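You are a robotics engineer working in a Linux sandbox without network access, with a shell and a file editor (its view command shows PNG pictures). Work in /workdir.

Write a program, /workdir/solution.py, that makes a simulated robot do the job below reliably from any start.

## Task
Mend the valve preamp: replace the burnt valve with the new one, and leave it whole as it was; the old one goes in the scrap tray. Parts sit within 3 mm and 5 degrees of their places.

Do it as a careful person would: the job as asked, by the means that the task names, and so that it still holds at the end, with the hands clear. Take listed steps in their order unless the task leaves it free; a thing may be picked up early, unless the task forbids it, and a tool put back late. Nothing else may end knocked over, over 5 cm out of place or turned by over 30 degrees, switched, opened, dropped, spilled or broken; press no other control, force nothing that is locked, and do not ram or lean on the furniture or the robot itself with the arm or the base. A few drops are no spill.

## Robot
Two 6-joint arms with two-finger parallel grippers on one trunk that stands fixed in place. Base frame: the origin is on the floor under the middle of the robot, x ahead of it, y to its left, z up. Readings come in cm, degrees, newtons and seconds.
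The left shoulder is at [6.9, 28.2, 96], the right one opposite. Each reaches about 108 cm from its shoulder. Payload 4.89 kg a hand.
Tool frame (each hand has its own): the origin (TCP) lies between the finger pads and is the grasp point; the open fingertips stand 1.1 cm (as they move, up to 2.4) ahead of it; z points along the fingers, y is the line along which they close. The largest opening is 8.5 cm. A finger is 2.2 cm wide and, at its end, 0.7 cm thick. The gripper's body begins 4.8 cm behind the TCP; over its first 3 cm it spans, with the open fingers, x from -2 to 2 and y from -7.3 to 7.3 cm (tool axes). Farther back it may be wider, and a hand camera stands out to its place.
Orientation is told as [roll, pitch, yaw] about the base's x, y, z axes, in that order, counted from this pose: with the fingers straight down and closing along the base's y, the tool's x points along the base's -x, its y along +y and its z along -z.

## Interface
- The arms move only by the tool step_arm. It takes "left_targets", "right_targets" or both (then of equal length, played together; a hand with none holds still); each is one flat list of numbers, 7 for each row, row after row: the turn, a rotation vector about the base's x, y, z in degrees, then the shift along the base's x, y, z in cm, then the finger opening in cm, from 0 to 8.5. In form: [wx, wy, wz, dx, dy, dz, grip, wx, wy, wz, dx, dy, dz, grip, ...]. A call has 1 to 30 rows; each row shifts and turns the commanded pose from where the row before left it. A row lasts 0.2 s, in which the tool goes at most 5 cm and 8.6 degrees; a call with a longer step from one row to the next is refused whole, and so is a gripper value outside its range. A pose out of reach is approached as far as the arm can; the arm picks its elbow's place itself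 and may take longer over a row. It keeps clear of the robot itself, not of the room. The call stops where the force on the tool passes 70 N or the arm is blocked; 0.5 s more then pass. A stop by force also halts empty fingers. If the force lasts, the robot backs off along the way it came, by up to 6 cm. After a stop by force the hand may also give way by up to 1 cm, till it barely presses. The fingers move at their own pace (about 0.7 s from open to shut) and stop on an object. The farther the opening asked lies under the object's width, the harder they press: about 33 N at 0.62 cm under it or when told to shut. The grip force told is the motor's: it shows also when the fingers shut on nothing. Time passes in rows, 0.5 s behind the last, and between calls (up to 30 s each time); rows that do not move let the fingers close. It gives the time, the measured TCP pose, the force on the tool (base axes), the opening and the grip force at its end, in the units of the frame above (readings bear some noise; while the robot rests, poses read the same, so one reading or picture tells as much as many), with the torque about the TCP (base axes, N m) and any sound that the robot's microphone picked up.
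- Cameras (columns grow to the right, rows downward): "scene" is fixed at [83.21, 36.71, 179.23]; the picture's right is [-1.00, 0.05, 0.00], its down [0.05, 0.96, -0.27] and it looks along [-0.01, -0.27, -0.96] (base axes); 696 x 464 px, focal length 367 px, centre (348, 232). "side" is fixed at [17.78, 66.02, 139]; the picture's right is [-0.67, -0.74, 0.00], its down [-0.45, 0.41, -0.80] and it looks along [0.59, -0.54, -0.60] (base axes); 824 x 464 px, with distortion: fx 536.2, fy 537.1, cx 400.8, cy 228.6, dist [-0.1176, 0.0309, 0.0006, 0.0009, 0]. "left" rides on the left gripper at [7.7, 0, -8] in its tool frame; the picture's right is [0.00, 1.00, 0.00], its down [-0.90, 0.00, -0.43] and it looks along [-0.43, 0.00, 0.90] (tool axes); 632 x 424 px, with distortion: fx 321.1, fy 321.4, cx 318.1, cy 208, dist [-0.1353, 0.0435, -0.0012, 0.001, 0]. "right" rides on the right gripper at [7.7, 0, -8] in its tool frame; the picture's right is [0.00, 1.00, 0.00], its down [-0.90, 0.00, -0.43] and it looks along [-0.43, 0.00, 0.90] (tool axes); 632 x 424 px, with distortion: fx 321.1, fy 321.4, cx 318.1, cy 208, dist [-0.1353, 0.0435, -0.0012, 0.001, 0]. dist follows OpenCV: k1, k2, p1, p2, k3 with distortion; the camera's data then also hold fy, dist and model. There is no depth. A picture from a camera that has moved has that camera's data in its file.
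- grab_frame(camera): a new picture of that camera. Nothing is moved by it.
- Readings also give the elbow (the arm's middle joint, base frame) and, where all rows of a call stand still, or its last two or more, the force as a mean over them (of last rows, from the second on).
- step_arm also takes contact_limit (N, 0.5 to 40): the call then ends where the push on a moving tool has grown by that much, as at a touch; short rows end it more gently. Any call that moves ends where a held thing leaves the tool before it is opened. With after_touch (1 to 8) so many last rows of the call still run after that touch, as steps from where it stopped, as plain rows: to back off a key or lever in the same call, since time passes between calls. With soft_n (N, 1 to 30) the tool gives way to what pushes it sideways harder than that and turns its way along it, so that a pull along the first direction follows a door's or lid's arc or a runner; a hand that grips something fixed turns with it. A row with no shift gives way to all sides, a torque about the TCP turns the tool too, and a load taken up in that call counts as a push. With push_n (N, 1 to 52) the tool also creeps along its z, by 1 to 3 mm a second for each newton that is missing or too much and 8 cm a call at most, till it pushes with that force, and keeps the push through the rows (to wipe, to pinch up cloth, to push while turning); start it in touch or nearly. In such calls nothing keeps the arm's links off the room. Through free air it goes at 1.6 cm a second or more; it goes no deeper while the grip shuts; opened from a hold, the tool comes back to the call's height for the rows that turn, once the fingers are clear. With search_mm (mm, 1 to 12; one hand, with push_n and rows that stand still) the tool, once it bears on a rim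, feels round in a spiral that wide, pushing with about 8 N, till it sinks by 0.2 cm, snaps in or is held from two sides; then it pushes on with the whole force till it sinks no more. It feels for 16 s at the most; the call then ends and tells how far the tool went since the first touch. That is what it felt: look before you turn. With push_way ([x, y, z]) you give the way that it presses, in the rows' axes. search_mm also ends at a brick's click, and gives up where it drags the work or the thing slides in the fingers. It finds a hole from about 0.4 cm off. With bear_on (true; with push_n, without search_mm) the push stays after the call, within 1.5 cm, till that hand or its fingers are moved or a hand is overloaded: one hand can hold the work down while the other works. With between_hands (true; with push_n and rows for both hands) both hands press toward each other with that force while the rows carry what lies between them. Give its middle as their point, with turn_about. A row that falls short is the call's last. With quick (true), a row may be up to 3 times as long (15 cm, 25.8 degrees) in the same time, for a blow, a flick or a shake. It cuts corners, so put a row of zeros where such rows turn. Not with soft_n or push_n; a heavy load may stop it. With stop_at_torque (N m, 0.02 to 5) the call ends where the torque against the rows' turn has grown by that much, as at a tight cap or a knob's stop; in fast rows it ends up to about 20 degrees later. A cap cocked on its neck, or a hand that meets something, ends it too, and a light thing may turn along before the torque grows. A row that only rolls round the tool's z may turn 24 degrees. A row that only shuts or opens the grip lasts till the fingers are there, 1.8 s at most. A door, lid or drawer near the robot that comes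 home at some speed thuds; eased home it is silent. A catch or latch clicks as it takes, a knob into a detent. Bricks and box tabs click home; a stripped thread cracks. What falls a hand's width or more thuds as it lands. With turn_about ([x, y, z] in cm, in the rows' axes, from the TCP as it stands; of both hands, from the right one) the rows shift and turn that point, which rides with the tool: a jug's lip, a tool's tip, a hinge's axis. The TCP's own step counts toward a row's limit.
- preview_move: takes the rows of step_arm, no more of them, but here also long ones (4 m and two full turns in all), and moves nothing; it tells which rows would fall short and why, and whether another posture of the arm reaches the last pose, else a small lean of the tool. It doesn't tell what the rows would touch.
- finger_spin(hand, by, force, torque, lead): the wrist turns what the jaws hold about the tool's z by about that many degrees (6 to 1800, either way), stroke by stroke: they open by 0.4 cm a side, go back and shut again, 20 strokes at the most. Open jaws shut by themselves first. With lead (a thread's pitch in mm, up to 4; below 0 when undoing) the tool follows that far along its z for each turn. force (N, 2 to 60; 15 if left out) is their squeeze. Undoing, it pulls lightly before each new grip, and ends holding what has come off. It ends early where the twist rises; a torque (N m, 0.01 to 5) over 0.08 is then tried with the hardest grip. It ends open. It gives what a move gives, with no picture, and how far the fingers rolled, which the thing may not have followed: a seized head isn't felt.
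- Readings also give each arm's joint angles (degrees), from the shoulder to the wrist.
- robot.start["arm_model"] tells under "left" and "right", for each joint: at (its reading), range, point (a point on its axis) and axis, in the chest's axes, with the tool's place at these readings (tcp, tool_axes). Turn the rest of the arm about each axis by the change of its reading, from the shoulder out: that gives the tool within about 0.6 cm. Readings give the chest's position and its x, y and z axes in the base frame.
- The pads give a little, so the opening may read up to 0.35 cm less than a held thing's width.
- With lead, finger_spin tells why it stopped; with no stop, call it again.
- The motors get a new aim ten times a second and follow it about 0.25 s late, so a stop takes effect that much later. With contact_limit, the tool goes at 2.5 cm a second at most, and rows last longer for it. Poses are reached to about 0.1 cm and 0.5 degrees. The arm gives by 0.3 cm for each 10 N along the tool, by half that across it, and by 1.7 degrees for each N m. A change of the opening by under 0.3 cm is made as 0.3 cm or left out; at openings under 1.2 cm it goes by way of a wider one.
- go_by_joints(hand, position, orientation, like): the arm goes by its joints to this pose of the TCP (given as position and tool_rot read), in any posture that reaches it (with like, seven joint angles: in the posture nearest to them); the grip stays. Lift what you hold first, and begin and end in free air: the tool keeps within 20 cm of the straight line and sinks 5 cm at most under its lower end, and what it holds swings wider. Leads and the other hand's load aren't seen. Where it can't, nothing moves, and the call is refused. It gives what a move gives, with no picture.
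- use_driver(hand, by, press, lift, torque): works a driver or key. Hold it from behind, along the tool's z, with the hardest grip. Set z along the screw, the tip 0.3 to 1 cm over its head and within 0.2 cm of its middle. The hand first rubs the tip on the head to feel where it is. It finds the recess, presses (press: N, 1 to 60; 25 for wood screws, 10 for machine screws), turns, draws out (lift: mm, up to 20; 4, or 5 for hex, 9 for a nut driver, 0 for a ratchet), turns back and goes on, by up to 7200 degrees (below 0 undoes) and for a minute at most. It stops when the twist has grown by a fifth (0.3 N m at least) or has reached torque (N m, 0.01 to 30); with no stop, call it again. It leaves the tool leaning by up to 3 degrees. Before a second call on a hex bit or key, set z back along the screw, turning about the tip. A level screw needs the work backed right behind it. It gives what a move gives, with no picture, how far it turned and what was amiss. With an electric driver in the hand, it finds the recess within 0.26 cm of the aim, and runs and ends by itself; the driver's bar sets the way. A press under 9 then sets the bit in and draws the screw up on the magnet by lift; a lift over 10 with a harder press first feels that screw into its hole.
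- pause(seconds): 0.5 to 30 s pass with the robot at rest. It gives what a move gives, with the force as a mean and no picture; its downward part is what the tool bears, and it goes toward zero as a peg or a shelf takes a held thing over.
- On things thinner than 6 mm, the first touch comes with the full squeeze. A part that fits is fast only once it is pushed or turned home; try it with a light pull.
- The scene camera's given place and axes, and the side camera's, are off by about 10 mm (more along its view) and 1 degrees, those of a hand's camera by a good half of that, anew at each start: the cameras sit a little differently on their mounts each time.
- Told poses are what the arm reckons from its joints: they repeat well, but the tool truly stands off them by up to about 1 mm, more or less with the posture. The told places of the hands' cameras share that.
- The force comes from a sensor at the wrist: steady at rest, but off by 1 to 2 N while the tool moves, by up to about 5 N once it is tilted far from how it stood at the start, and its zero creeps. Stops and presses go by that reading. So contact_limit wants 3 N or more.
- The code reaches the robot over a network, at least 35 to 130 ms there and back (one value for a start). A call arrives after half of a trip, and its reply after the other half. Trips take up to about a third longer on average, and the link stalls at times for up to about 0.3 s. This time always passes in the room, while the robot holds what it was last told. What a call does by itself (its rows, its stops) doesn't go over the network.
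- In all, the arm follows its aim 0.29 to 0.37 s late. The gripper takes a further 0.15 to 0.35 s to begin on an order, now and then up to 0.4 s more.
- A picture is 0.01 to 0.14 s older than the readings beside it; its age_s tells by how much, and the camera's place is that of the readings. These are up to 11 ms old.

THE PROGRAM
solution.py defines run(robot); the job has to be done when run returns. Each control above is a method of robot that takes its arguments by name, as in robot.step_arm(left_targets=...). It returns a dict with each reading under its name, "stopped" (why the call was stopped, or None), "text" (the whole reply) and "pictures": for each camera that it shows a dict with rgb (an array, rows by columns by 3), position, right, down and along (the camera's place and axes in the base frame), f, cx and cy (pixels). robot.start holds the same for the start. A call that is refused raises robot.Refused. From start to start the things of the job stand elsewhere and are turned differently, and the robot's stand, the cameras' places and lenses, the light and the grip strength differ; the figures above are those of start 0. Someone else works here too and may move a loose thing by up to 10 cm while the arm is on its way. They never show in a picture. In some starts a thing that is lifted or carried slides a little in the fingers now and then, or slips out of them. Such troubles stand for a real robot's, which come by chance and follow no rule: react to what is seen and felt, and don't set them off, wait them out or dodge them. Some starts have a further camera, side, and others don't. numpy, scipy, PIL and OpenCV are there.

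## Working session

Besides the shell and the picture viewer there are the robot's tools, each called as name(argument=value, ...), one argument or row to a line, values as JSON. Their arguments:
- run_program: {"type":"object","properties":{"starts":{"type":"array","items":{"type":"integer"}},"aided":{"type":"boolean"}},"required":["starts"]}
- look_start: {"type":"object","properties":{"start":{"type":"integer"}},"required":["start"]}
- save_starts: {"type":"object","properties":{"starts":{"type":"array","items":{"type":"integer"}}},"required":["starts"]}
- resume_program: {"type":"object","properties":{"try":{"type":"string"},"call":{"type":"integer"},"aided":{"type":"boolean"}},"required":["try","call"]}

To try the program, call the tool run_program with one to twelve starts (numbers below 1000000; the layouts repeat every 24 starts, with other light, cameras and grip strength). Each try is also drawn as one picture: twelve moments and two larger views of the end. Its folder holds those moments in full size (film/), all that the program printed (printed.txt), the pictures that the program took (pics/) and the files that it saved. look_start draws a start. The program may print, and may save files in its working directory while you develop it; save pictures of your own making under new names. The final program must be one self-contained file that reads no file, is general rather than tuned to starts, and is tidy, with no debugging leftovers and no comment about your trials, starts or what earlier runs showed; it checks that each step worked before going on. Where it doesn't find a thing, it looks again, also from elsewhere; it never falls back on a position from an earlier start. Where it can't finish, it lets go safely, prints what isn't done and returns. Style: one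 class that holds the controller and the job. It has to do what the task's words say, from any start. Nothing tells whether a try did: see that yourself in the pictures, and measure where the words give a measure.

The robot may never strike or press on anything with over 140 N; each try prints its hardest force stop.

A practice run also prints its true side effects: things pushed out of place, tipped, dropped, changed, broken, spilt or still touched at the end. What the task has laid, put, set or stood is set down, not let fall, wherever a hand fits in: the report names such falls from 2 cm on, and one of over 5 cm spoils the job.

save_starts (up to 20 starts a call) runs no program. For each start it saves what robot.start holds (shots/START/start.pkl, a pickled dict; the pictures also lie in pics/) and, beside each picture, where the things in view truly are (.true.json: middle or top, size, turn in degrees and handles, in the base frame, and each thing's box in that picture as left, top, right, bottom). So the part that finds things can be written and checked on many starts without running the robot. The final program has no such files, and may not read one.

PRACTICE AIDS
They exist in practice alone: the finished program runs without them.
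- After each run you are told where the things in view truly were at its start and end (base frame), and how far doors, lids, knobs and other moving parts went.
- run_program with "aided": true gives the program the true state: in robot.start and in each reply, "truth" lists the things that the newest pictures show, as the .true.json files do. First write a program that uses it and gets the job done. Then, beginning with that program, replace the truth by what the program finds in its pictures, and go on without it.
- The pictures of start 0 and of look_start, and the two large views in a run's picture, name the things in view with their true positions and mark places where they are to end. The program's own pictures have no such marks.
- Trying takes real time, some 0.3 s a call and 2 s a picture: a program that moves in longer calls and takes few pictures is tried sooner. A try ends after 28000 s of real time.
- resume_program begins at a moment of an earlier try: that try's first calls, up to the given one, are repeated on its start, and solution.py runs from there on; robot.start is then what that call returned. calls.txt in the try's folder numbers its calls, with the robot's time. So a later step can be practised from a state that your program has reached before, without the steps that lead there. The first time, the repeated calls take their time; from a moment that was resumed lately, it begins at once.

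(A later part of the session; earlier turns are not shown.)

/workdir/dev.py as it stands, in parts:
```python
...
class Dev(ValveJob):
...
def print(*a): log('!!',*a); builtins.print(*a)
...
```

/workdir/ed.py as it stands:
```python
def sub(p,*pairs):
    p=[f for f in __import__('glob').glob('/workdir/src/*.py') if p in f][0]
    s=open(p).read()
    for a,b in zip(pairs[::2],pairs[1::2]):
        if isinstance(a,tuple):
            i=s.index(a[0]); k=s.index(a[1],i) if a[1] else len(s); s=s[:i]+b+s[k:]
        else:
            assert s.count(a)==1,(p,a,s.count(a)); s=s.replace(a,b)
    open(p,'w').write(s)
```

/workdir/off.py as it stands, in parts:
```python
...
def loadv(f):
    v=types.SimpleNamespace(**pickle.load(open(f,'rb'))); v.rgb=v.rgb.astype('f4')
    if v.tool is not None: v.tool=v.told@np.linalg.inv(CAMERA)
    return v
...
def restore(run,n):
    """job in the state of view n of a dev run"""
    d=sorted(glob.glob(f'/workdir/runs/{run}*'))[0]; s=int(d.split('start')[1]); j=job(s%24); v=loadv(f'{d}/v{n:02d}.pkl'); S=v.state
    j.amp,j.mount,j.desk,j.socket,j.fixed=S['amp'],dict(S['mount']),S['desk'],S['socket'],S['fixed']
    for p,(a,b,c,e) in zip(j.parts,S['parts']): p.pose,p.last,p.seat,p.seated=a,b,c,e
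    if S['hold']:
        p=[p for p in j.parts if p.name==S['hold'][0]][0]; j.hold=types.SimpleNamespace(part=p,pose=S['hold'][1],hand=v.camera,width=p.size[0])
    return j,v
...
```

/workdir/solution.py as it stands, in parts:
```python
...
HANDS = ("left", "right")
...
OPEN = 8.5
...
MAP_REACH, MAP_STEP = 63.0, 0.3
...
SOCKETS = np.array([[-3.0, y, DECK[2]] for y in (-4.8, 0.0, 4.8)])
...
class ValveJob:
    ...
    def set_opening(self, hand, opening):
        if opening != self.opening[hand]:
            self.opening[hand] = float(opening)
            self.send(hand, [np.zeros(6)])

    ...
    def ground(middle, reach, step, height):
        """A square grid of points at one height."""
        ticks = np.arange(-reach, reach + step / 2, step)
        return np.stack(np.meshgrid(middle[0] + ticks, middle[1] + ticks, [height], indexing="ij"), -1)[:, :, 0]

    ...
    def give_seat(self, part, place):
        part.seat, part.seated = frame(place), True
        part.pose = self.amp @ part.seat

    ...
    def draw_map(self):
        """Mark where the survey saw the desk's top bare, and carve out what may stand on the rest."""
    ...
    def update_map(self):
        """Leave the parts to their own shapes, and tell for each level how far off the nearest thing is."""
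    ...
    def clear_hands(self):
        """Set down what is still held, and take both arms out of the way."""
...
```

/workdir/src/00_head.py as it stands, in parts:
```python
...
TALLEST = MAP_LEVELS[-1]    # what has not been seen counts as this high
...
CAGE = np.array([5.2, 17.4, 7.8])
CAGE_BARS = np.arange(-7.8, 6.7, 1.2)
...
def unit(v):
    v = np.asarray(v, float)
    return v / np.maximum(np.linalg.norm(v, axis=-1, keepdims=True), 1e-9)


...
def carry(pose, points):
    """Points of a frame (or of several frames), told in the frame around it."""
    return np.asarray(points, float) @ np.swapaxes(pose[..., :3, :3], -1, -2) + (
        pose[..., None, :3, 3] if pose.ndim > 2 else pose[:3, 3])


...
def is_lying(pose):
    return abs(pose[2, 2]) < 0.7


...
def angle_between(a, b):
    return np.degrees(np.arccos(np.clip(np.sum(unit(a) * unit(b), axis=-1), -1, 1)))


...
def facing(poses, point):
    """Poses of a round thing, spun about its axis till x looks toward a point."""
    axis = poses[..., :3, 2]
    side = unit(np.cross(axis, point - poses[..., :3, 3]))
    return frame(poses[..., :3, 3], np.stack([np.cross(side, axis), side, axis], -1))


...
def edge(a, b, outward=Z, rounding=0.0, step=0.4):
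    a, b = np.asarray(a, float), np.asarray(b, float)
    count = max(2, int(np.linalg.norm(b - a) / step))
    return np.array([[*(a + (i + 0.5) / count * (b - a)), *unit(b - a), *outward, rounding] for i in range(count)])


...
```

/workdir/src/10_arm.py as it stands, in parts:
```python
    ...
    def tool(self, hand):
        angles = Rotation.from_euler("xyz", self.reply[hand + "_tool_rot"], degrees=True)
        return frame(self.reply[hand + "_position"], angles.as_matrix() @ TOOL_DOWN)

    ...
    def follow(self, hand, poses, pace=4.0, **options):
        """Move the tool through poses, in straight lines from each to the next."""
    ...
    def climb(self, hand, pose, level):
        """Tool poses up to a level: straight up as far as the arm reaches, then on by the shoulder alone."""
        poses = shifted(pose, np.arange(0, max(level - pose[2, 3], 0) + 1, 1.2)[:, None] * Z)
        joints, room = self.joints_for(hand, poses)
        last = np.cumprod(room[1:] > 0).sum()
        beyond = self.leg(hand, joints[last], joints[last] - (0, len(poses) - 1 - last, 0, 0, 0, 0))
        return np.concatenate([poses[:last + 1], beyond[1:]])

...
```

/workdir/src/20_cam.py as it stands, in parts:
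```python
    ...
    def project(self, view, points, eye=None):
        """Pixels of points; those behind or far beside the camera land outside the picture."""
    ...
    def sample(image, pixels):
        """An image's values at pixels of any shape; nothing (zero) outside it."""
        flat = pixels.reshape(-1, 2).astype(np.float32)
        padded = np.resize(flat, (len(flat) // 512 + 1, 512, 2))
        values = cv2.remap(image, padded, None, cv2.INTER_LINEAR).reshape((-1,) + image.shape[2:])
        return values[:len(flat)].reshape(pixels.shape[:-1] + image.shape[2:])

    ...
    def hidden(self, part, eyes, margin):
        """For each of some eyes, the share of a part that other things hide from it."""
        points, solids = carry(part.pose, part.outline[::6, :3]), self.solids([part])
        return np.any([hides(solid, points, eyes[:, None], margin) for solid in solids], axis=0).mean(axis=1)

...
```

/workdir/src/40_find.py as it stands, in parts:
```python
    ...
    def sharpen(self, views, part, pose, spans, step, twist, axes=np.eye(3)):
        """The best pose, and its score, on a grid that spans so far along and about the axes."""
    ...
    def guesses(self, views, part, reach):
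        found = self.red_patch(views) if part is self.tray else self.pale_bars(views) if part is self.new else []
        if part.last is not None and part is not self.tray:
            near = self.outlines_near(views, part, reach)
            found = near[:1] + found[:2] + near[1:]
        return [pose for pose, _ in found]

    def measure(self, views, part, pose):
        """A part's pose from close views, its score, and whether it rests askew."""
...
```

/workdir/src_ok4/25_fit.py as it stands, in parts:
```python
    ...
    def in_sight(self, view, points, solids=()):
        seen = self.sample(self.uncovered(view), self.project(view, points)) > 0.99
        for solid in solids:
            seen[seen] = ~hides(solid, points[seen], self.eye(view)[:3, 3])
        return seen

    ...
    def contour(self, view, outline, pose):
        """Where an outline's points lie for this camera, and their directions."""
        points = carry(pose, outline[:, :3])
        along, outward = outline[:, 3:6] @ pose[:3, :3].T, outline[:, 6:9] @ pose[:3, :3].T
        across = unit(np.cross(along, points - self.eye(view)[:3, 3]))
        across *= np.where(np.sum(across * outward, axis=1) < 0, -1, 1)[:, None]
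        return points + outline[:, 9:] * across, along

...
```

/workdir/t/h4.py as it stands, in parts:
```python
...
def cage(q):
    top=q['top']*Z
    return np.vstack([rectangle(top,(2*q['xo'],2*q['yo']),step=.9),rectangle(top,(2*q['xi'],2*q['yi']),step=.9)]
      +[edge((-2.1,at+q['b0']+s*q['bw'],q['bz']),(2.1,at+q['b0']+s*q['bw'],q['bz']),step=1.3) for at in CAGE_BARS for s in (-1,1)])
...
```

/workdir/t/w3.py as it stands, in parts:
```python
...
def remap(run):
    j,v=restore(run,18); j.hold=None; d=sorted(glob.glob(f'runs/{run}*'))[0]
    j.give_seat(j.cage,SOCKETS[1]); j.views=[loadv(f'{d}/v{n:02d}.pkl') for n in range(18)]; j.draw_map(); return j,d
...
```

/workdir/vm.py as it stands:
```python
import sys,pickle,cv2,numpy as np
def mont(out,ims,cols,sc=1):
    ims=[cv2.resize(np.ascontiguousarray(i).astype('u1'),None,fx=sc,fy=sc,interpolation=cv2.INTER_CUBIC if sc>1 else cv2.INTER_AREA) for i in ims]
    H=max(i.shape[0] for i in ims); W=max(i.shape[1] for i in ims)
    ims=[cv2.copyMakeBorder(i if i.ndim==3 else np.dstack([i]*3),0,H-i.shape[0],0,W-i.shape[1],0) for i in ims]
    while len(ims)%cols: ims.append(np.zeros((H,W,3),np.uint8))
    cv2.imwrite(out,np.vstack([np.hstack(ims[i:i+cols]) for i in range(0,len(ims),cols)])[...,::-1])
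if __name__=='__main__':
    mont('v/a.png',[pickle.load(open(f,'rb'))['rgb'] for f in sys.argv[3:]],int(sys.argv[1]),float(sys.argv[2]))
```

run_program(
  starts=[0,2],
  aided=true,
)

```text
start 0: the program ran to its end; ended at 306 s after 137 calls; force stops 0; side effects: none; picture: runs/028_start0/film.png
truly, at the start (base frame, cm): clear valve middle [82.0, 18.8, 79.0], turned -90.0 degrees; clear valve middle [82.0, 14.0, 79.0], turned -90.0 degrees; new valve middle [100.3, -3.2, 72.0], turned 148.0 degrees; valve shield middle [82.0, 18.8, 79.1], turned -90.0 degrees; valve shield middle [82.0, 14.0, 79.1], turned -90.0 degrees; valve shield middle [82.0, 9.2, 79.1], turned -90.0 degrees; valve cage middle [82.0, 14.0, 79.7], turned -90.0 degrees; burnt valve middle [82.0, 9.2, 79.0], turned -90.0 degrees; scrap tray top [77.0, -7.5, 71.4], turned -90.0 degrees; leaflet middle [81.4, 48.9, 80.4], turned -70.0 degrees; valve preamp middle [85.0, 14.0, 75.9], turned -90.0 degrees; scrap tray middle [77.0, -7.5, 72.3], turned -90.0 degrees
truly, at the end (base frame, cm): clear valve middle [82.0, 18.8, 79.0], turned -90.0 degrees; clear valve middle [82.0, 14.0, 79.0], turned -90.0 degrees; new valve middle [100.3, -3.2, 72.0], turned 148.0 degrees; valve shield middle [82.0, 18.8, 79.1], turned -90.0 degrees; valve shield middle [82.0, 14.0, 79.1], turned -90.0 degrees; valve shield middle [82.0, 9.2, 79.1], turned -90.0 degrees; valve cage middle [82.0, 14.0, 79.7], turned -90.0 degrees; burnt valve middle [82.0, 9.2, 79.0], turned -90.0 degrees; scrap tray top [77.0, -7.5, 71.4], turned -90.0 degrees; leaflet middle [81.4, 48.9, 80.4], turned -70.0 degrees
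truly, parts that move: test button slides from 0 (shut) to 2 (open) mm: -0 at the start, -0 to -0 on the way, -0 at the end; ctrl key slides from 0 (shut) to 2 (open) mm: -0 at the start, -0 to -0 on the way, -0 at the end; shift key slides from 0 (shut) to 2 (open) mm: -0 at the start, -0 to -0 on the way, -0 at the end; low c piano key turns from 0 (shut) to 4 (open) degrees: -0 at the start, -0 to -0 on the way, -0 at the end; low c sharp piano key turns from 0 (shut) to 4 (open) degrees: -0 at the start, -0 to -0 on the way, -0 at the end; low d piano key turns from 0 (shut) to 4 (open) degrees: -0 at the start, -0 to -0 on the way, -0 at the end; low d sharp piano key turns from 0 (shut) to 4 (open) degrees: -0 at the start, -0 to -0 on the way, -0 at the end; low e piano key turns from 0 (shut) to 4 (open) degrees: -0 at the start, -0 to -0 on the way, -0 at the end

start 2: the program ran to its end; ended at 441 s after 208 calls; force stops 0; side effects: none; picture: runs/028_start2/film.png
truly, at the start (base frame, cm): clear valve middle [82.0, 13.8, 79.0], turned -90.0 degrees; clear valve middle [82.0, 9.0, 79.0], turned -90.0 degrees; new valve middle [93.2, -13.2, 72.0], turned -61.0 degrees; valve shield middle [82.0, 13.8, 79.1], turned -90.0 degrees; valve shield middle [82.0, 9.0, 79.1], turned -90.0 degrees; valve shield middle [82.0, 4.2, 79.1], turned -90.0 degrees; valve cage middle [82.0, 9.0, 79.7], turned -90.0 degrees; burnt valve middle [82.0, 4.2, 79.0], turned -90.0 degrees; scrap tray top [77.0, -12.5, 71.4], turned -90.0 degrees; scrap tray middle [77.0, -12.5, 72.3], turned -90.0 degrees
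truly, at the end (base frame, cm): clear valve middle [82.3, 13.8, 79.0], turned -90.0 degrees; clear valve middle [82.3, 9.0, 79.0], turned -90.0 degrees; new valve middle [93.2, -13.2, 72.0], turned -61.0 degrees; valve shield middle [82.3, 13.8, 79.1], turned -90.0 degrees; valve shield middle [82.3, 9.0, 79.1], turned -90.0 degrees; valve shield middle [82.3, 4.2, 79.1], turned -90.0 degrees; valve cage middle [74.7, 9.0, 74.9], turned -90.0 degrees; burnt valve middle [82.3, 4.2, 79.0], turned -90.0 degrees; scrap tray top [77.0, -12.5, 71.4], turned -90.0 degrees; valve preamp middle [85.3, 9.0, 75.9], turned -90.0 degrees; scrap tray middle [77.0, -12.5, 72.3], turned -90.0 degrees; valve holder middle [88.2, -16.5, 71.7], turned -95.0 degrees; plain spare plug middle [102.9, 5.8, 71.4], turned -82.0 degrees; test button middle [103.2, -6.5, 74.6], slid to -0.0 (shut 0.0, open 0.2); plain spare plug middle [101.1, 20.1, 71.4], turned -87.0 degrees; leaflet middle [83.3, 41.3, 80.4], turned -75.0 degrees
truly, parts that move: test button slides from 0 (shut) to 2 (open) mm: -0 at the start, -0 to -0 on the way, -0 at the end
cage: no hand can get at it
cage: no hand can get at it
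cage: no hand can get at it
cage: no hand can get at it
cage: no hand can get at it
cage: no hand can get at it
cage: no hand can get at it
cage: no hand can get at it
CRASH
```

```bash
cd /workdir && sed -n '/TIPPED/,$p' runs/028_start0/log.txt | cut -c1-150; sed -n '/TIPPED/,$p' runs/028_start2/log.txt | cut -c1-140 | head -9
```

```text
TIPPED lean 0
 find cage #90
   measure cage v24 0.68 False [ 92.11 -21.69  74.85] err [-0.09  0.11 -0.05] tilt 0/0
   measure cage v24 0.68 False [ 92.11 -21.69  74.85] err [-0.09  0.11 -0.05] tilt 0/0
   measure cage v24 0.55 False [ 91.95 -21.78  74.85] err [-0.25  0.02 -0.05] tilt 0/0
   measure cage v24 0.29 False [ 92.79 -21.29  74.85] err [ 0.59  0.51 -0.05] tilt 0/0
 grip cage #106 right tilt 20 cam down open 6.8 cost 0.1/1.1 at [ 91.76 -21.09  76.77] 0.0s
   confirm cage v26 0.64 [ 0.11 -0.14  0.  ] err [ 0.02 -0.04 -0.05] tilt 0/0
      #112 t257 r [91.88, -21.22, 76.71] [0.1, -20.0, -60.1] F [-0.1, -1.0, 0.8] w 6.8 6 
      #114 t260 r [91.89, -21.21, 76.74] [-0.1, -20.0, -59.6] F [-0.3, -0.8, 0.6] w 5.21 
   hold cage v27 0.64 0.16 0.27 SLID [ 0.   -0.14  0.38] 0 err [-0.01  0.15 -0.  ] tilt 0/0
   give [82.   13.26 81.95] tilt 20
      #121 t277 r [82.04, 13.25, 82.64] [0.1, -20.1, 90.1] F [-0.4, 1.2, -1.4] w 5.21 5 
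      #122 t279 r [82.04, 13.23, 82.12] [0.1, -20.2, 90.1] F [-0.7, 1.0, 0.1] w 5.21 5 TOUCH
      #123 t280 r [82.04, 13.23, 82.11] [0.1, -20.2, 90.1] F [-0.2, 1.2, 0.2] w 5.21 5 TOUCH
   press [82.   14.09 85.75]
      #128 t288 r [82.01, 14.4, 86.14] [0.0, -19.7, 90.1] F [0.0, 1.0, 0.6] w 4.33 4 TOUCH
      #129 t289 r [82.01, 14.4, 86.14] [0.0, -19.7, 90.1] F [0.0, 1.0, 0.7] w 4.33 4 TOUCH
      #130 t290 r [82.0, 14.4, 86.13] [0.0, -19.8, 90.1] F [-0.2, 0.9, 3.2] w 4.33 
      #131 t291 r [82.01, 14.4, 86.12] [-0.1, -19.8, 90.1] F [-0.3, 0.9, 6.2] w 4.33 
      #132 t292 r [82.01, 14.4, 86.11] [-0.1, -19.8, 90.1] F [-0.8, 0.7, 9.5] w 4.37 
      #133 t292 r [82.01, 14.4, 86.09] [-0.1, -19.9, 90.1] F [-1.0, 0.8, 12.9] w 4.41 
      #134 t294 r [81.84, 14.36, 86.06] [0.1, -20.0, 90.1] F [1.6, 3.2, 11.1] w 3.97  heard: snap
end t 306.1 calls 137 MB 348
TIPPED lean 1
 find cage #87
   measure cage v24 0.66 False [74.69  8.94 74.87] err [-0.01 -0.06 -0.03] tilt 0/0
   measure cage v24 0.64 False [74.69  8.95 74.87] err [-0.01 -0.05 -0.03] tilt 0/0
   measure cage v24 0.51 False [74.4   9.04 74.87] err [-0.3   0.04 -0.03] tilt 0/0
 grip cage #103 None 0.1s
 grip cage #103 None 0.4s
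!! cage: no hand can get at it
 find cage #103
```

View /workdir/runs/028_start0/film.png

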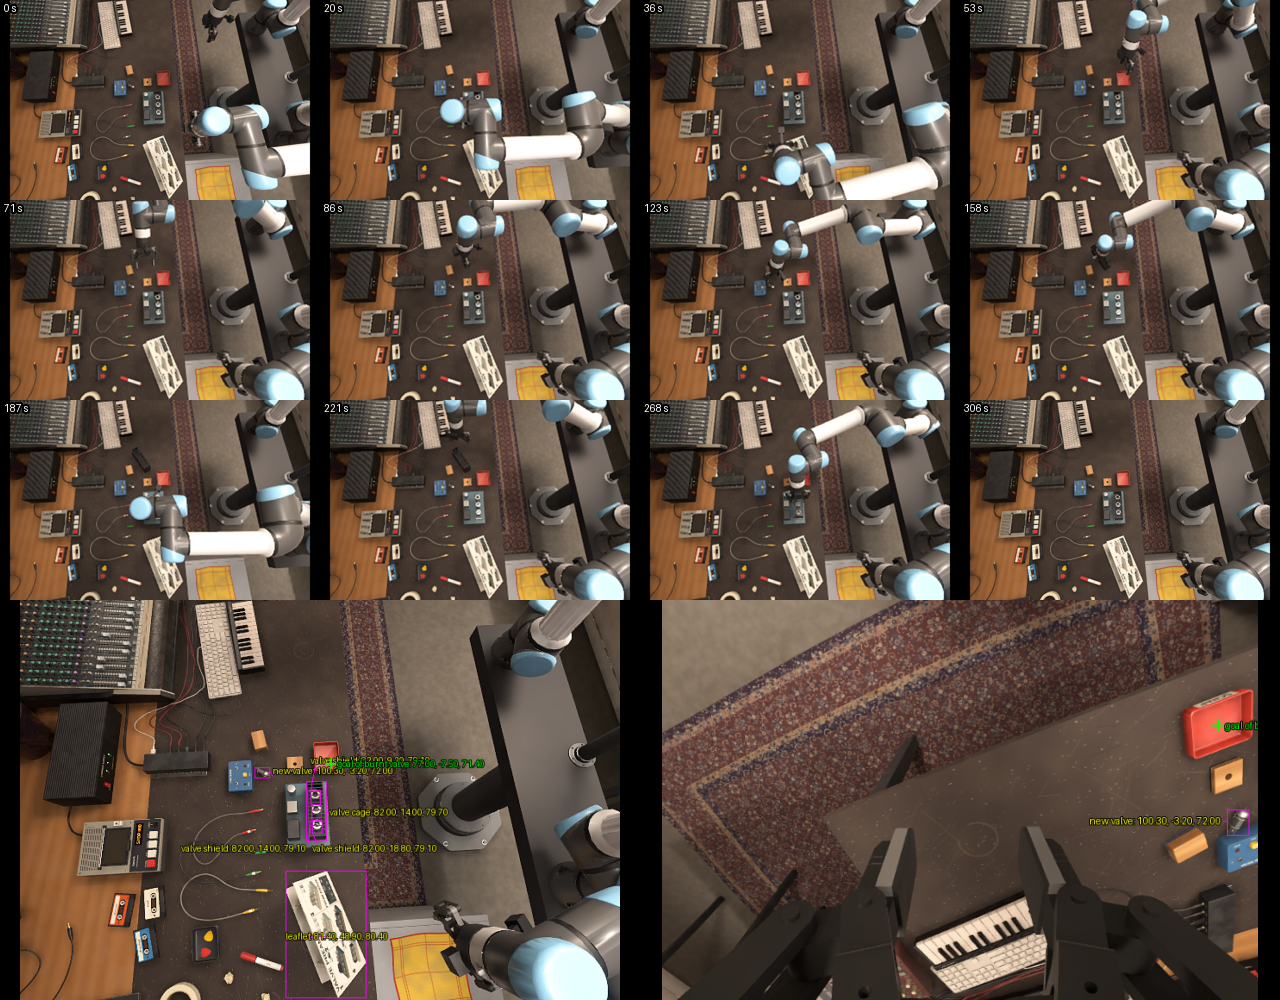

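```bash
cd /workdir && cat > t/e16.py <<'EOF'
import sys; sys.path.insert(0,'.')
from ed import sub
sub('50_plan',
('            for spin, offset, short in product(','                depth = '),
'''            offsets = (0, 1.6) if not part.round else (0, 0.7, -0.7, 1.4, -1.4, -2.0) if tilt >= 60 else (0,)
            for spin, offset, short in product((0,) if part.round else (90, 270), offsets,
                                               (0, 0.25, 0.5) if 45 < tilt < 135 else (0,)):
''')
EOF
python3 t/e16.py; cat > t/res.py <<'EOF'
# res.py run view : builds solution.py that restores the job's state of that view and puts the cage on
from off import *
import zlib,base64
run,n,first=sys.argv[1],int(sys.argv[2]),int(sys.argv[3]); d=sorted(glob.glob(f'runs/{run}*'))[0]
j,v=restore(run,first); j.hold=None; j.give_seat(j.cage,SOCKETS[1]); j.views=[loadv(f'{d}/v{k:02d}.pkl') for k in range(first)]; j.draw_map()
k,v=restore(run,n); M=dict(vars(j.map)); del M['apart'],M['cells'],M['ledge']; M['bare']=M['bare']>0; M['height']=M['height'].astype('f2')
S=dict(state=v.state,map=M,ledge0=(j.map.cells@j.amp[:3,0]-j.map.ledge).mean(),start={a:j.robot.start[a] for a in('arm_model','chest position')})
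blob=base64.b64encode(zlib.compress(pickle.dumps(S))).decode(); print(len(blob))
open('solution.py','w').write(src+open('dev.py').read()+f'''
import zlib,base64
S=pickle.loads(zlib.decompress(base64.b64decode("{blob}")))
old_init=Dev.__init__
def init(j,r):
    r.start=dict(S['start'],**r.start); old_init(j,r); T=S['state']
    j.amp,j.mount,j.desk,j.socket,j.fixed=T['amp'],dict(T['mount']),T['desk'],T['socket'],T['fixed']
    for p,(a,b,c,e) in zip(j.parts,T['parts']): p.pose,p.last,p.seat,p.seated=a,b,c,e
    cells=j.ground(j.amp[:3,3],MAP_REACH,MAP_STEP,j.desk); M=S['map']
    j.map=SimpleNamespace(cells=cells,ledge=cells@j.amp[:3,0]-S['ledge0'],bare=np.float32(M['bare']),height=M['height'].astype('f8'),through=M['through'],empty=M['empty']); j.update_map()
    j.opening={{h:-1 for h in HANDS}}
    for h in HANDS: j.set_opening(h,OPEN)
Dev.__init__=init
def go(j):
    {sys.argv[4]}
    j.clear_hands()
Dev.run=go
''')
EOF
./py t/res.py 021_start3 33 18 "j.put_on(j.cage)"; grep -n 'find cage' runs/021_start3/log.txt | head -2; sed -n '212,215p' runs/021_start3/calls.txt
```

```text
55948
95: find cage #213
106: find cage #295
212 449.7 s step_arm
213 451.4 s step_arm
214 456.6 s step_arm
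215 458.6 s step_arm
```

resume_program(
  try="021_start3",
  call=213,
  aided=true,
)

```text
start 3: the program ran to its end; ended at 836 s after 166 calls; force stops 0; side effects: none; picture: runs/029_start3/film.png
truly, at the start (base frame, cm): clear valve middle [82.0, 13.8, 79.0], turned -90.0 degrees; clear valve middle [82.0, 9.0, 79.0], turned -90.0 degrees; new valve middle [96.0, -6.3, 72.0], turned 134.0 degrees; valve shield middle [82.0, 13.8, 79.1], turned -90.0 degrees; valve shield middle [82.0, 9.0, 79.1], turned -90.0 degrees; valve shield middle [82.0, 4.2, 79.1], turned -90.0 degrees; valve cage middle [82.0, 9.0, 79.7], turned -90.0 degrees; burnt valve middle [82.0, 4.2, 79.0], turned -90.0 degrees; scrap tray top [77.0, -12.5, 71.4], turned -90.0 degrees; scrap tray middle [77.0, -12.5, 72.3], turned -90.0 degrees
truly, at the end (base frame, cm): clear valve middle [82.0, 13.8, 79.0], turned -90.0 degrees; clear valve middle [82.0, 9.0, 79.0], turned -90.0 degrees; new valve middle [82.0, 4.2, 79.0], turned -151.0 degrees; valve shield middle [82.0, 13.8, 79.1], turned -90.0 degrees; valve shield middle [82.0, 9.0, 79.1], turned -90.0 degrees; valve shield middle [82.0, 4.2, 79.1], turned -92.0 degrees; valve cage middle [80.3, 29.5, 73.6], turned -142.0 degrees; burnt valve middle [77.1, -12.6, 72.4], turned -30.0 degrees; scrap tray top [77.0, -12.5, 71.4], turned -90.0 degrees; leaflet middle [85.8, 49.8, 80.4], turned -51.0 degrees; valve preamp middle [85.0, 9.0, 75.9], turned -90.0 degrees; plain spare plug middle [100.7, 32.3, 71.4], turned -96.0 degrees; plain spare plug middle [101.2, 20.1, 71.4], turned -87.0 degrees; banded spare plug middle [103.9, 26.8, 71.4], turned -80.0 degrees; banded spare plug middle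 [104.9, 38.4, 71.4], turned -78.0 degrees; banded spare plug middle [105.4, 12.9, 71.4], turned -78.0 degrees
truly, parts that move: test button slides from 0 (shut) to 2 (open) mm: -0 at the start, -0 to -0 on the way, -0 at the end; ctrl key slides from 0 (shut) to 2 (open) mm: -0 at the start, -0 to -0 on the way, -0 at the end; shift key slides from 0 (shut) to 2 (open) mm: -0 at the start, -0 to -0 on the way, -0 at the end
cage: the cage is not where it was
cage: the cage is not where it was
cage: the cage is not where it was
cage: the cage is not where it was
cage: the cage is not where it was
cage: the cage is not where it was
cage: the cage is not where it was
cage: the cage is not where it was
CRASH
```

```bash
cd /workdir && head -34 runs/029_start3/log.txt | cut -c1-150
```

```text
 find cage #2
   measure cage v3 0.30 True [73.38 10.82 75.26] err [-0.12 -0.08 -0.24] tilt 59/50
   measure cage v3 0.20 False [73.17 10.87 74.87] err [-0.33 -0.03 -0.63] tilt 0/50
   measure cage v3 0.34 True [73.62 10.87 74.85] err [ 0.12 -0.03 -0.65] tilt 59/50
 grip cage #17 left tilt 90 WIDE cam up open 8.5 cost 6.0/15.3 at [72.49 10.48 76.75] 0.7s
   confirm cage v5 0.34 [ 0.16 -0.08  0.  ] err [ 0.28 -0.12 -0.65] tilt 59/50
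      #23 t505 l [72.61, 10.44, 76.6] [-40.1, 37.2, 62.7] F [-1.0, -1.1, -0.3] w 8.48 6 
      #25 t508 l [72.62, 10.41, 76.76] [-40.2, 37.2, 62.2] F [-3.1, -1.4, 0.1] w 8.16 
   hold cage v6 0.34 0.14 0.17  err [ 0.77  0.12 -0.03] tilt 90/89
   give [72.17 25.91 79.28] tilt 45
      #32 t523 l [72.22, 25.86, 79.29] [0.1, -45.1, 0.2] F [0.6, 0.6, 0.3] w 8.16 3.5 TOUCH
      #33 t524 l [72.19, 25.85, 79.28] [0.2, -45.2, 0.1] F [1.4, 0.9, 0.5] w 8.16 3.5 TOUCH
   confirm cage v7 0.3 None err [ 0.59  0.31 -0.03] tilt 90/90
!! cage: the cage is not where it was
 find cage #37
   measure cage v11 0.27 False [80.38 29.72 74.87] err [0.08 0.22 1.27] tilt 0/90
   measure cage v11 0.36 True [80.38 29.48 73.63] err [ 0.08 -0.02  0.03] tilt 90/90
   measure cage v11 0.26 False [80.84 29.11 74.87] err [ 0.54 -0.39  1.27] tilt 0/90
   measure cage v11 0.18 False [81.07 28.89 74.87] err [ 0.77 -0.61  1.27] tilt 0/90
 grip cage #53 left tilt 90 WIDE cam down open 8.5 cost 6.0/11.3 at [80.69 29.73 75.85] 0.7s
   confirm cage v13 0.19 None err [ 0.08 -0.02  0.03] tilt 90/90
!! cage: the cage is not where it was
 find cage #56
   measure cage v17 0.43 True [80.37 29.49 73.61] err [ 0.07 -0.01  0.01] tilt 90/90
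   measure cage v17 0.31 True [80.38 29.46 73.63] err [ 0.08 -0.04  0.03] tilt 91/90
   measure cage v17 0.28 True [80.33 29.53 73.63] err [0.03 0.03 0.03] tilt 90/90
   measure cage v17 0.24 True [82.03 28.99 74.75] err [ 1.73 -0.51  1.15] tilt 17/90
 grip cage #71 left tilt 90 WIDE cam up open 8.5 cost 6.0/11.7 at [80.69 29.71 75.83] 0.7s
   confirm cage v19 0.26 None err [ 0.07 -0.01  0.01] tilt 90/90
!! cage: the cage is not where it was
 find cage #74
   measure cage v23 0.44 True [80.4  29.48 73.62] err [ 0.1  -0.02  0.02] tilt 90/90
   measure cage v23 0.44 True [80.4  29.48 73.62] err [ 0.1  -0.02  0.02] tilt 90/90
   measure cage v23 0.29 True [80.36 29.52 73.63] err [0.06 0.02 0.03] tilt 90/90
```

View /workdir/runs/029_start3/film.png

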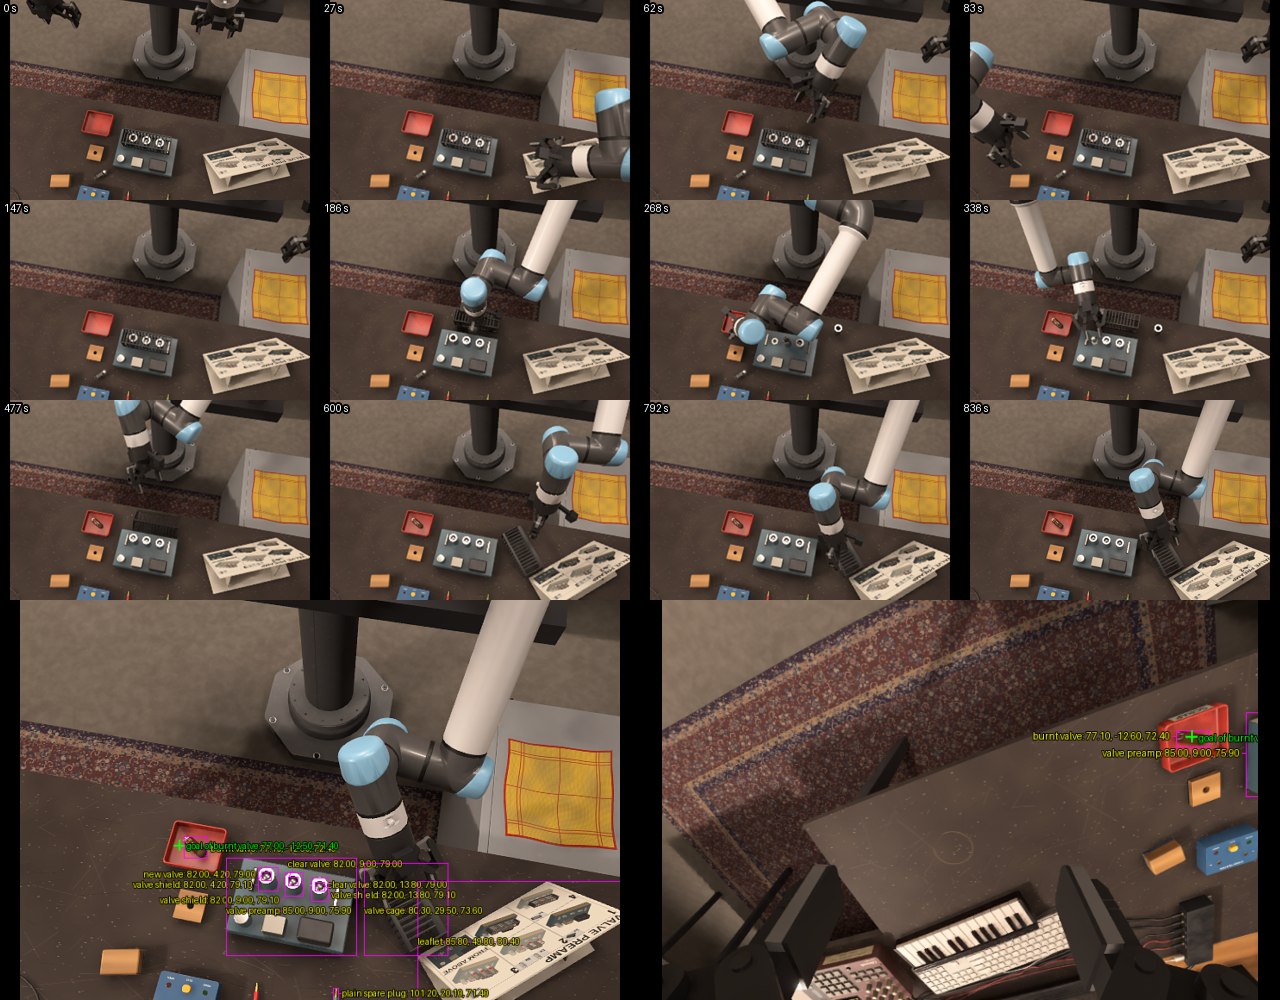

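```bash
cd /workdir && cat > t/w5.py <<'EOF'
from off import *
ims=[]
for n in (3,4,5,6,7,8,13,17,19):
    j,v=restore('029_start3',n); im=(255*(v.rgb/255)**.6).astype('u1'); cv2.putText(im,str(n),(5,20),0,.7,(255,255,0),2); ims.append(im)
mont('v/a.png',ims,3,.8)
EOF
./py t/w5.py
```

```text
(no output)
```

View /workdir/v/a.png

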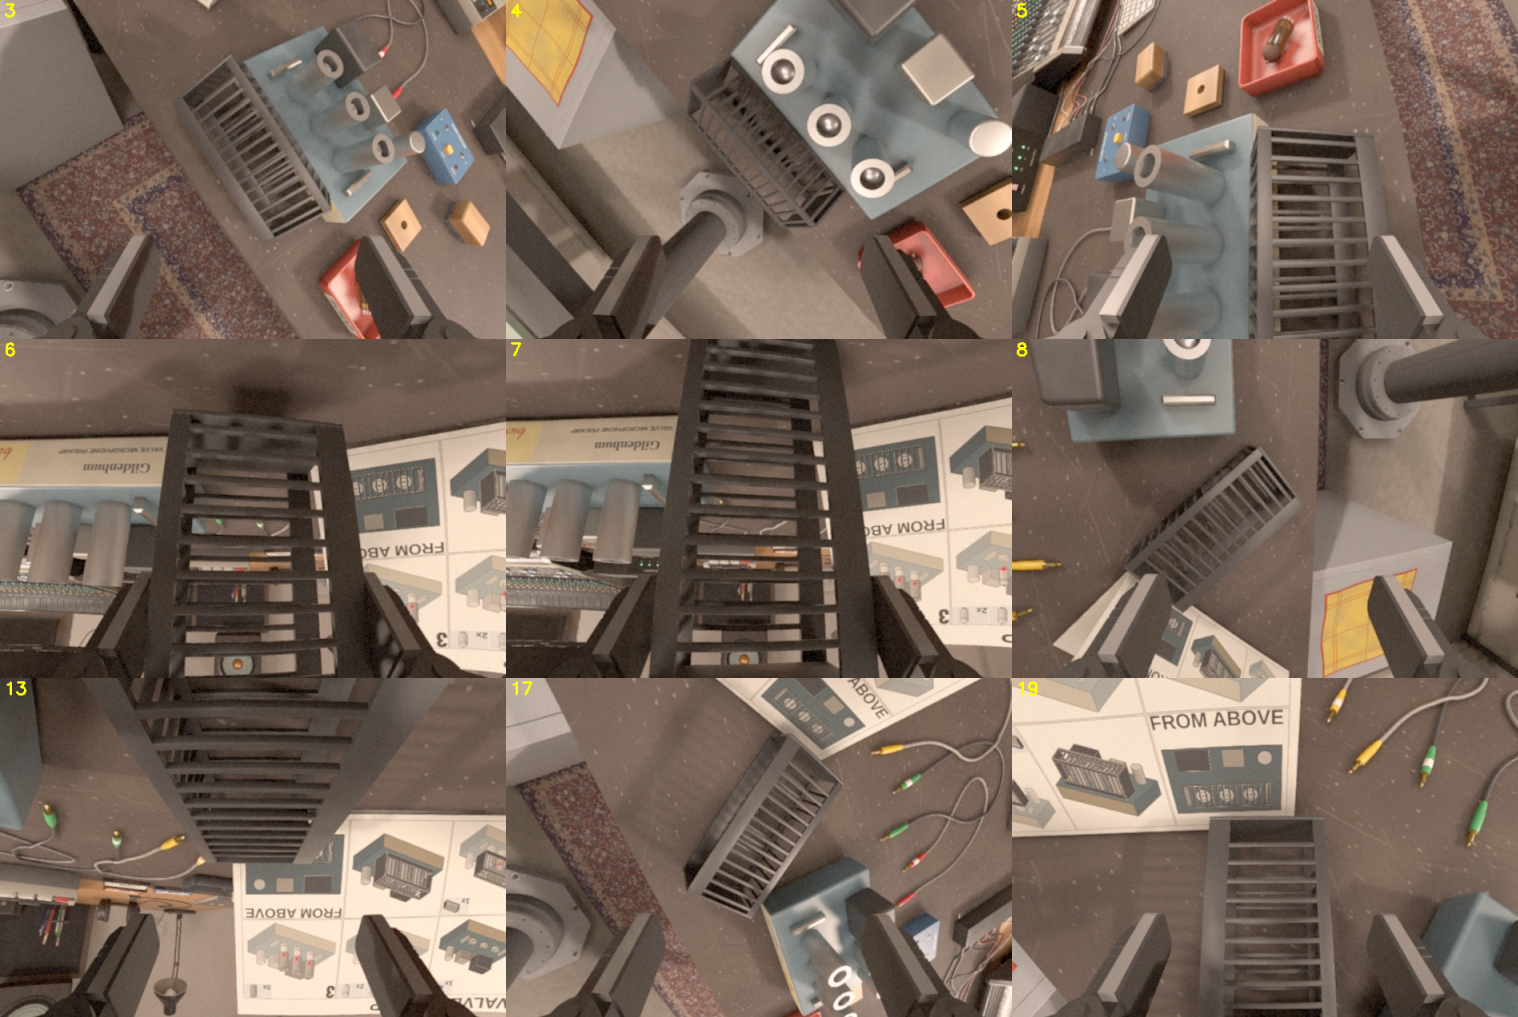

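```bash
cd /workdir && cat > t/w6.py <<'EOF'
from off import *
j,v=restore('029_start3',19); P=j.cage.pose; s=np.sign(P[2,0]); ims=[]
for n in (19,17,18,23,24,25):
    v=loadv(f'runs/029_start3/v{n:02d}.pkl')
    zz,yy=np.meshgrid(np.arange(-1,8.8,.025),np.arange(-9.7,9.7,.025),indexing='ij')
    im=j.sample(v.rgb,j.project(v,carry(P,np.stack([0*zz+s*2.6,yy,zz],-1)))); im=(255*np.clip(im/160,0,1)**.8).astype('u1')
    for z in (0,1,2,6,7,7.8): cv2.line(im,(0,int((z+1)*40)),(25,int((z+1)*40)),(0,255,0))
    for y in (-8.7,8.7,*CAGE_BARS): cv2.line(im,(int((y+9.7)*40),0),(int((y+9.7)*40),25),(0,255,0))
    ims.append(im)
mont('v/a.png',ims,2,.9)
EOF
./py t/w6.py
```

```text
(no output)
```

View /workdir/v/a.png

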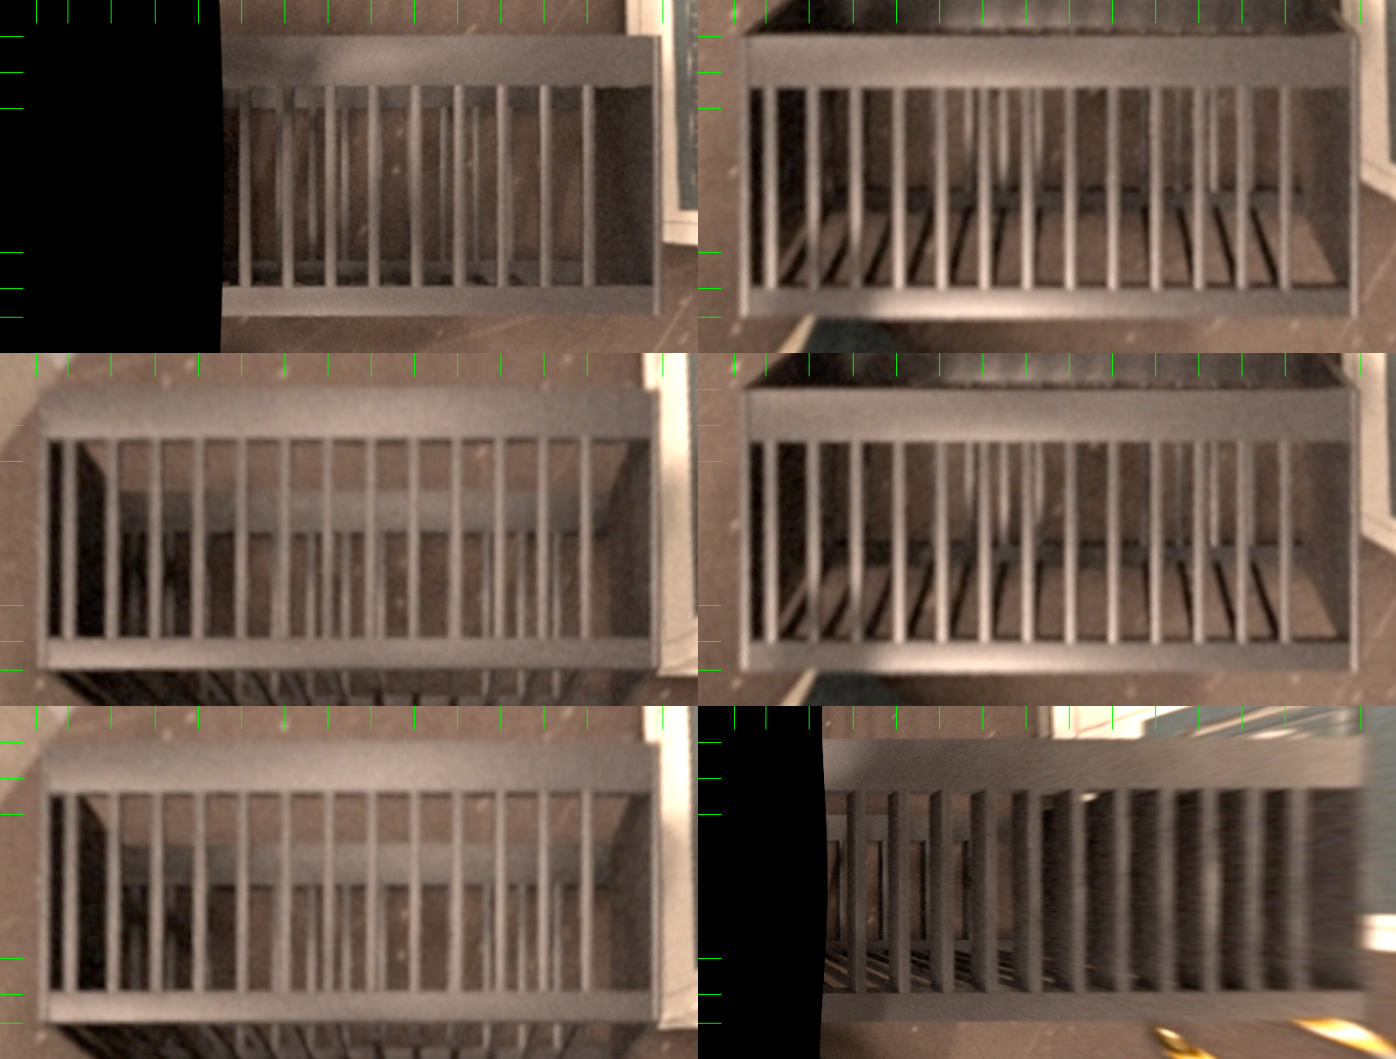

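```bash
cd /workdir && cat > t/e17.py <<'EOF'
import sys; sys.path.insert(0,'.')
from ed import sub
sub('00_head',
('def outline_at(','def angle_between'),'''def outline_at(thing, pose, eye):
    """The outline that a thing shows at a pose: of a tipped cage, only the faces that look toward the eye."""
    outline = thing.lying_outline if is_lying(pose) else thing.outline
    if thing.round or not is_lying(pose):
        return outline
    toward = outline[:, 6:9] @ pose[:3, :3].T @ unit(eye[:3, 3] - carry(pose, thing.size[2] / 2 * Z))
    return outline[toward >= min(0.3, toward.max())]


''',
('def lying_cage_outline():','def tray_outline'),'''def lying_cage_outline():
    """Each face with its own edges: top and sides with their rails and bars, and the end plates."""
    x, y, top = CAGE * (0.5, 0.5, 1) - (0.01, 0.02, 0.03)
    bars = np.concatenate([CAGE_BARS - 0.15, CAGE_BARS + 0.15, (-y, y)])
    edges = [edge((0.5 - x, at, top), (x - 0.5, at, top), Z, step=2) for at in bars]
    for side in (-1, 1):
        edges += [edge((side * x, at, 1.6), (side * x, at, 6.8), side * X, step=1.7) for at in bars]
        edges += [edge((side * x, -y, at), (side * x, y, at), side * X, step=0.9) for at in (0, 1.4, 7.0, top)]
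        edges += [edge((side * at, -y, top), (side * at, y, top), Z, step=1.2) for at in (x, x - 0.26)]
        edges += [edge((-x, side * y, at), (x, side * y, at), side * Y, step=0.9) for at in (0, top)]
        edges += [edge((at, side * y, 0), (at, side * y, top), side * Y, step=0.9) for at in (-x, x)]
    return np.vstack(edges)


''')
sub('25_fit',
('        outline = outline_at(part, poses[0]).T','        total, count'),'',
'''            scale = view.focal[0] / np.median(''','''            outline = outline_at(part, poses[seen[len(seen) // 2]], eye).T.astype(np.float32)
            points, along = outline[:3] + outline[9:] * outline[6:9], outline[3:6]
            scale = view.focal[0] / np.median(''',
'''                turned = facing(pose, self.eye(view)[:3, 3]) if thing.round else pose
                points, along = self.contour(view, outline_at(thing, pose), turned)
''','''                points, along = self.contour_of(view, thing, pose)
''',
'''    def best_slide(''','''    def contour_of(self, view, thing, pose):
        eye = self.eye(view)
        return self.contour(view, outline_at(thing, pose, eye), facing(pose, eye[:3, 3]) if thing.round else pose)

    def best_slide(''')
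sub('40_find',
'''        middle = self.amp[:3, 3] if part.last is None else''','''        for hand in HANDS:
            self.follow(hand, self.climb(hand, self.tool(hand), self.desk + TALLEST)[:0:-3][::-1])
        middle = self.amp[:3, 3] if part.last is None else''',
'''        if self.hidden(part, view.told[None, :3, 3], -0.2)[0] > 0.35:
''','''        shown = self.in_sight(view, self.contour_of(view, part, part.pose)[0]).mean()
        if shown < 0.3 or self.hidden(part, view.told[None, :3, 3], -0.2)[0] > 0.35:
''',
'if score < 0.85 * part.match:','if score < min(shown, 0.85) * part.match:')
EOF
python3 t/e17.py; sed -i 's/    pts=j.contour(v,outline_at(p,pose).*/    pts=j.contour_of(v,p,pose)[0]/' off.py; cat > t/w7.py <<'EOF'
from off import *
sys.path.insert(0,'t'); from w3 import remap
j0,_=remap('021_start3')
def test(d,wide,close,true):
    j,v=restore(d,wide[0]); j.map=j0.map; j.cage.pose=None
    V=[loadv(f'runs/{d}/v{n:02d}.pkl') for n in wide]; C=[loadv(f'runs/{d}/v{n:02d}.pkl') for n in close]
    t=time.time(); G=j.guesses(V,j.cage,12)
    print(d,wide,'%.1fs'%(time.time()-t))
    for g in G:
        p,s,a=j.measure(C,j.cage,g); print('  guess',j.middle(j.cage,g)-true,'%.0f ->'%angle_between(g[:3,2],Z),j.middle(j.cage,p)-true,'%.0f %.2f'%(angle_between(p[:3,2],Z),s),a)
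test('021_start3',(33,34,35),(36,37),(73.5,10.9,75.5))
test('029_start3',(0,1,2),(3,4),(73.5,10.9,75.5))
test('029_start3',(8,9,10),(11,12),(80.3,29.5,73.6))
for n in (5,7,13,19,25):
    j,v=restore('029_start3',n); P=j.cage.pose; sh=j.in_sight(v,j.contour_of(v,j.cage,P)[0]).mean()
    p,s=j.sharpen([v],j.cage,P,(.5,.5,0,0,0,6),.12,2); print(n,'shown %.2f score %.2f'%(sh,s),'pushed %.2f'%j.sharpen([v],j.cage,p,(.25,10,0,0,0,0),.12,2,p[:3,:3])[1],(p-P)[:3,3])
EOF
./py t/w7.py
```

```text
021_start3 (33, 34, 35) 4.7s
  guess [0.35 0.02 0.01] 48 -> [ 0.16 -0.01  0.07] 51 0.52 True
  guess [-0.85  0.02 -0.63] 0 -> [-1.17  0.42 -0.63] 0 0.26 False
  guess [-1.8   0.02 -1.93] 90 -> [-1.1  -0.04 -0.63] 0 0.22 False
  guess [-0.5   0.02 -1.93] 90 -> [ 0.15  0.21 -1.31] 102 0.23 True
029_start3 (0, 1, 2) 4.3s
  guess [0.2  0.02 0.01] 48 -> [ 0.14 -0.04  0.06] 51 0.46 True
  guess [-0.85  0.02 -0.63] 0 -> [-0.33 -0.03 -0.63] 0 0.20 False
  guess [-1.65  0.02 -1.93] 90 -> [ 0.19 -1.11 -2.33] 101 0.25 True
  guess [-1.15 -0.13 -0.76] 70 -> [ 0.12 -0.05 -0.24] 54 0.45 True
029_start3 (8, 9, 10) 4.1s
  guess [-2.91 -2.79 -0.03] 90 -> [-1.82 -1.43  0.09] 91 0.51 True
  guess [-4.91 -4.09  1.27] 0 -> [-2.7  -2.53  1.27] 0 0.21 False
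  guess [-5.86 -6.59 -0.03] 90 -> [-5.26 -4.82  0.06] 91 0.29 True
  guess [-3.76 -3.79  1.14] 70 -> [-2.66 -2.58  0.89] 84 0.26 True
5 shown 0.66 score 0.41 pushed 0.42 [0. 0. 0.]
7 shown 0.81 score 0.28 pushed 0.30 [ 0.03 -0.13  0.  ]
13 shown 0.72 score 0.28 pushed 0.28 [ 0.48 -0.36  0.  ]
19 shown 0.68 score 0.39 pushed 0.40 [0. 0. 0.]
25 shown 0.72 score 0.33 pushed 0.35 [0.12 0.24 0.  ]
```

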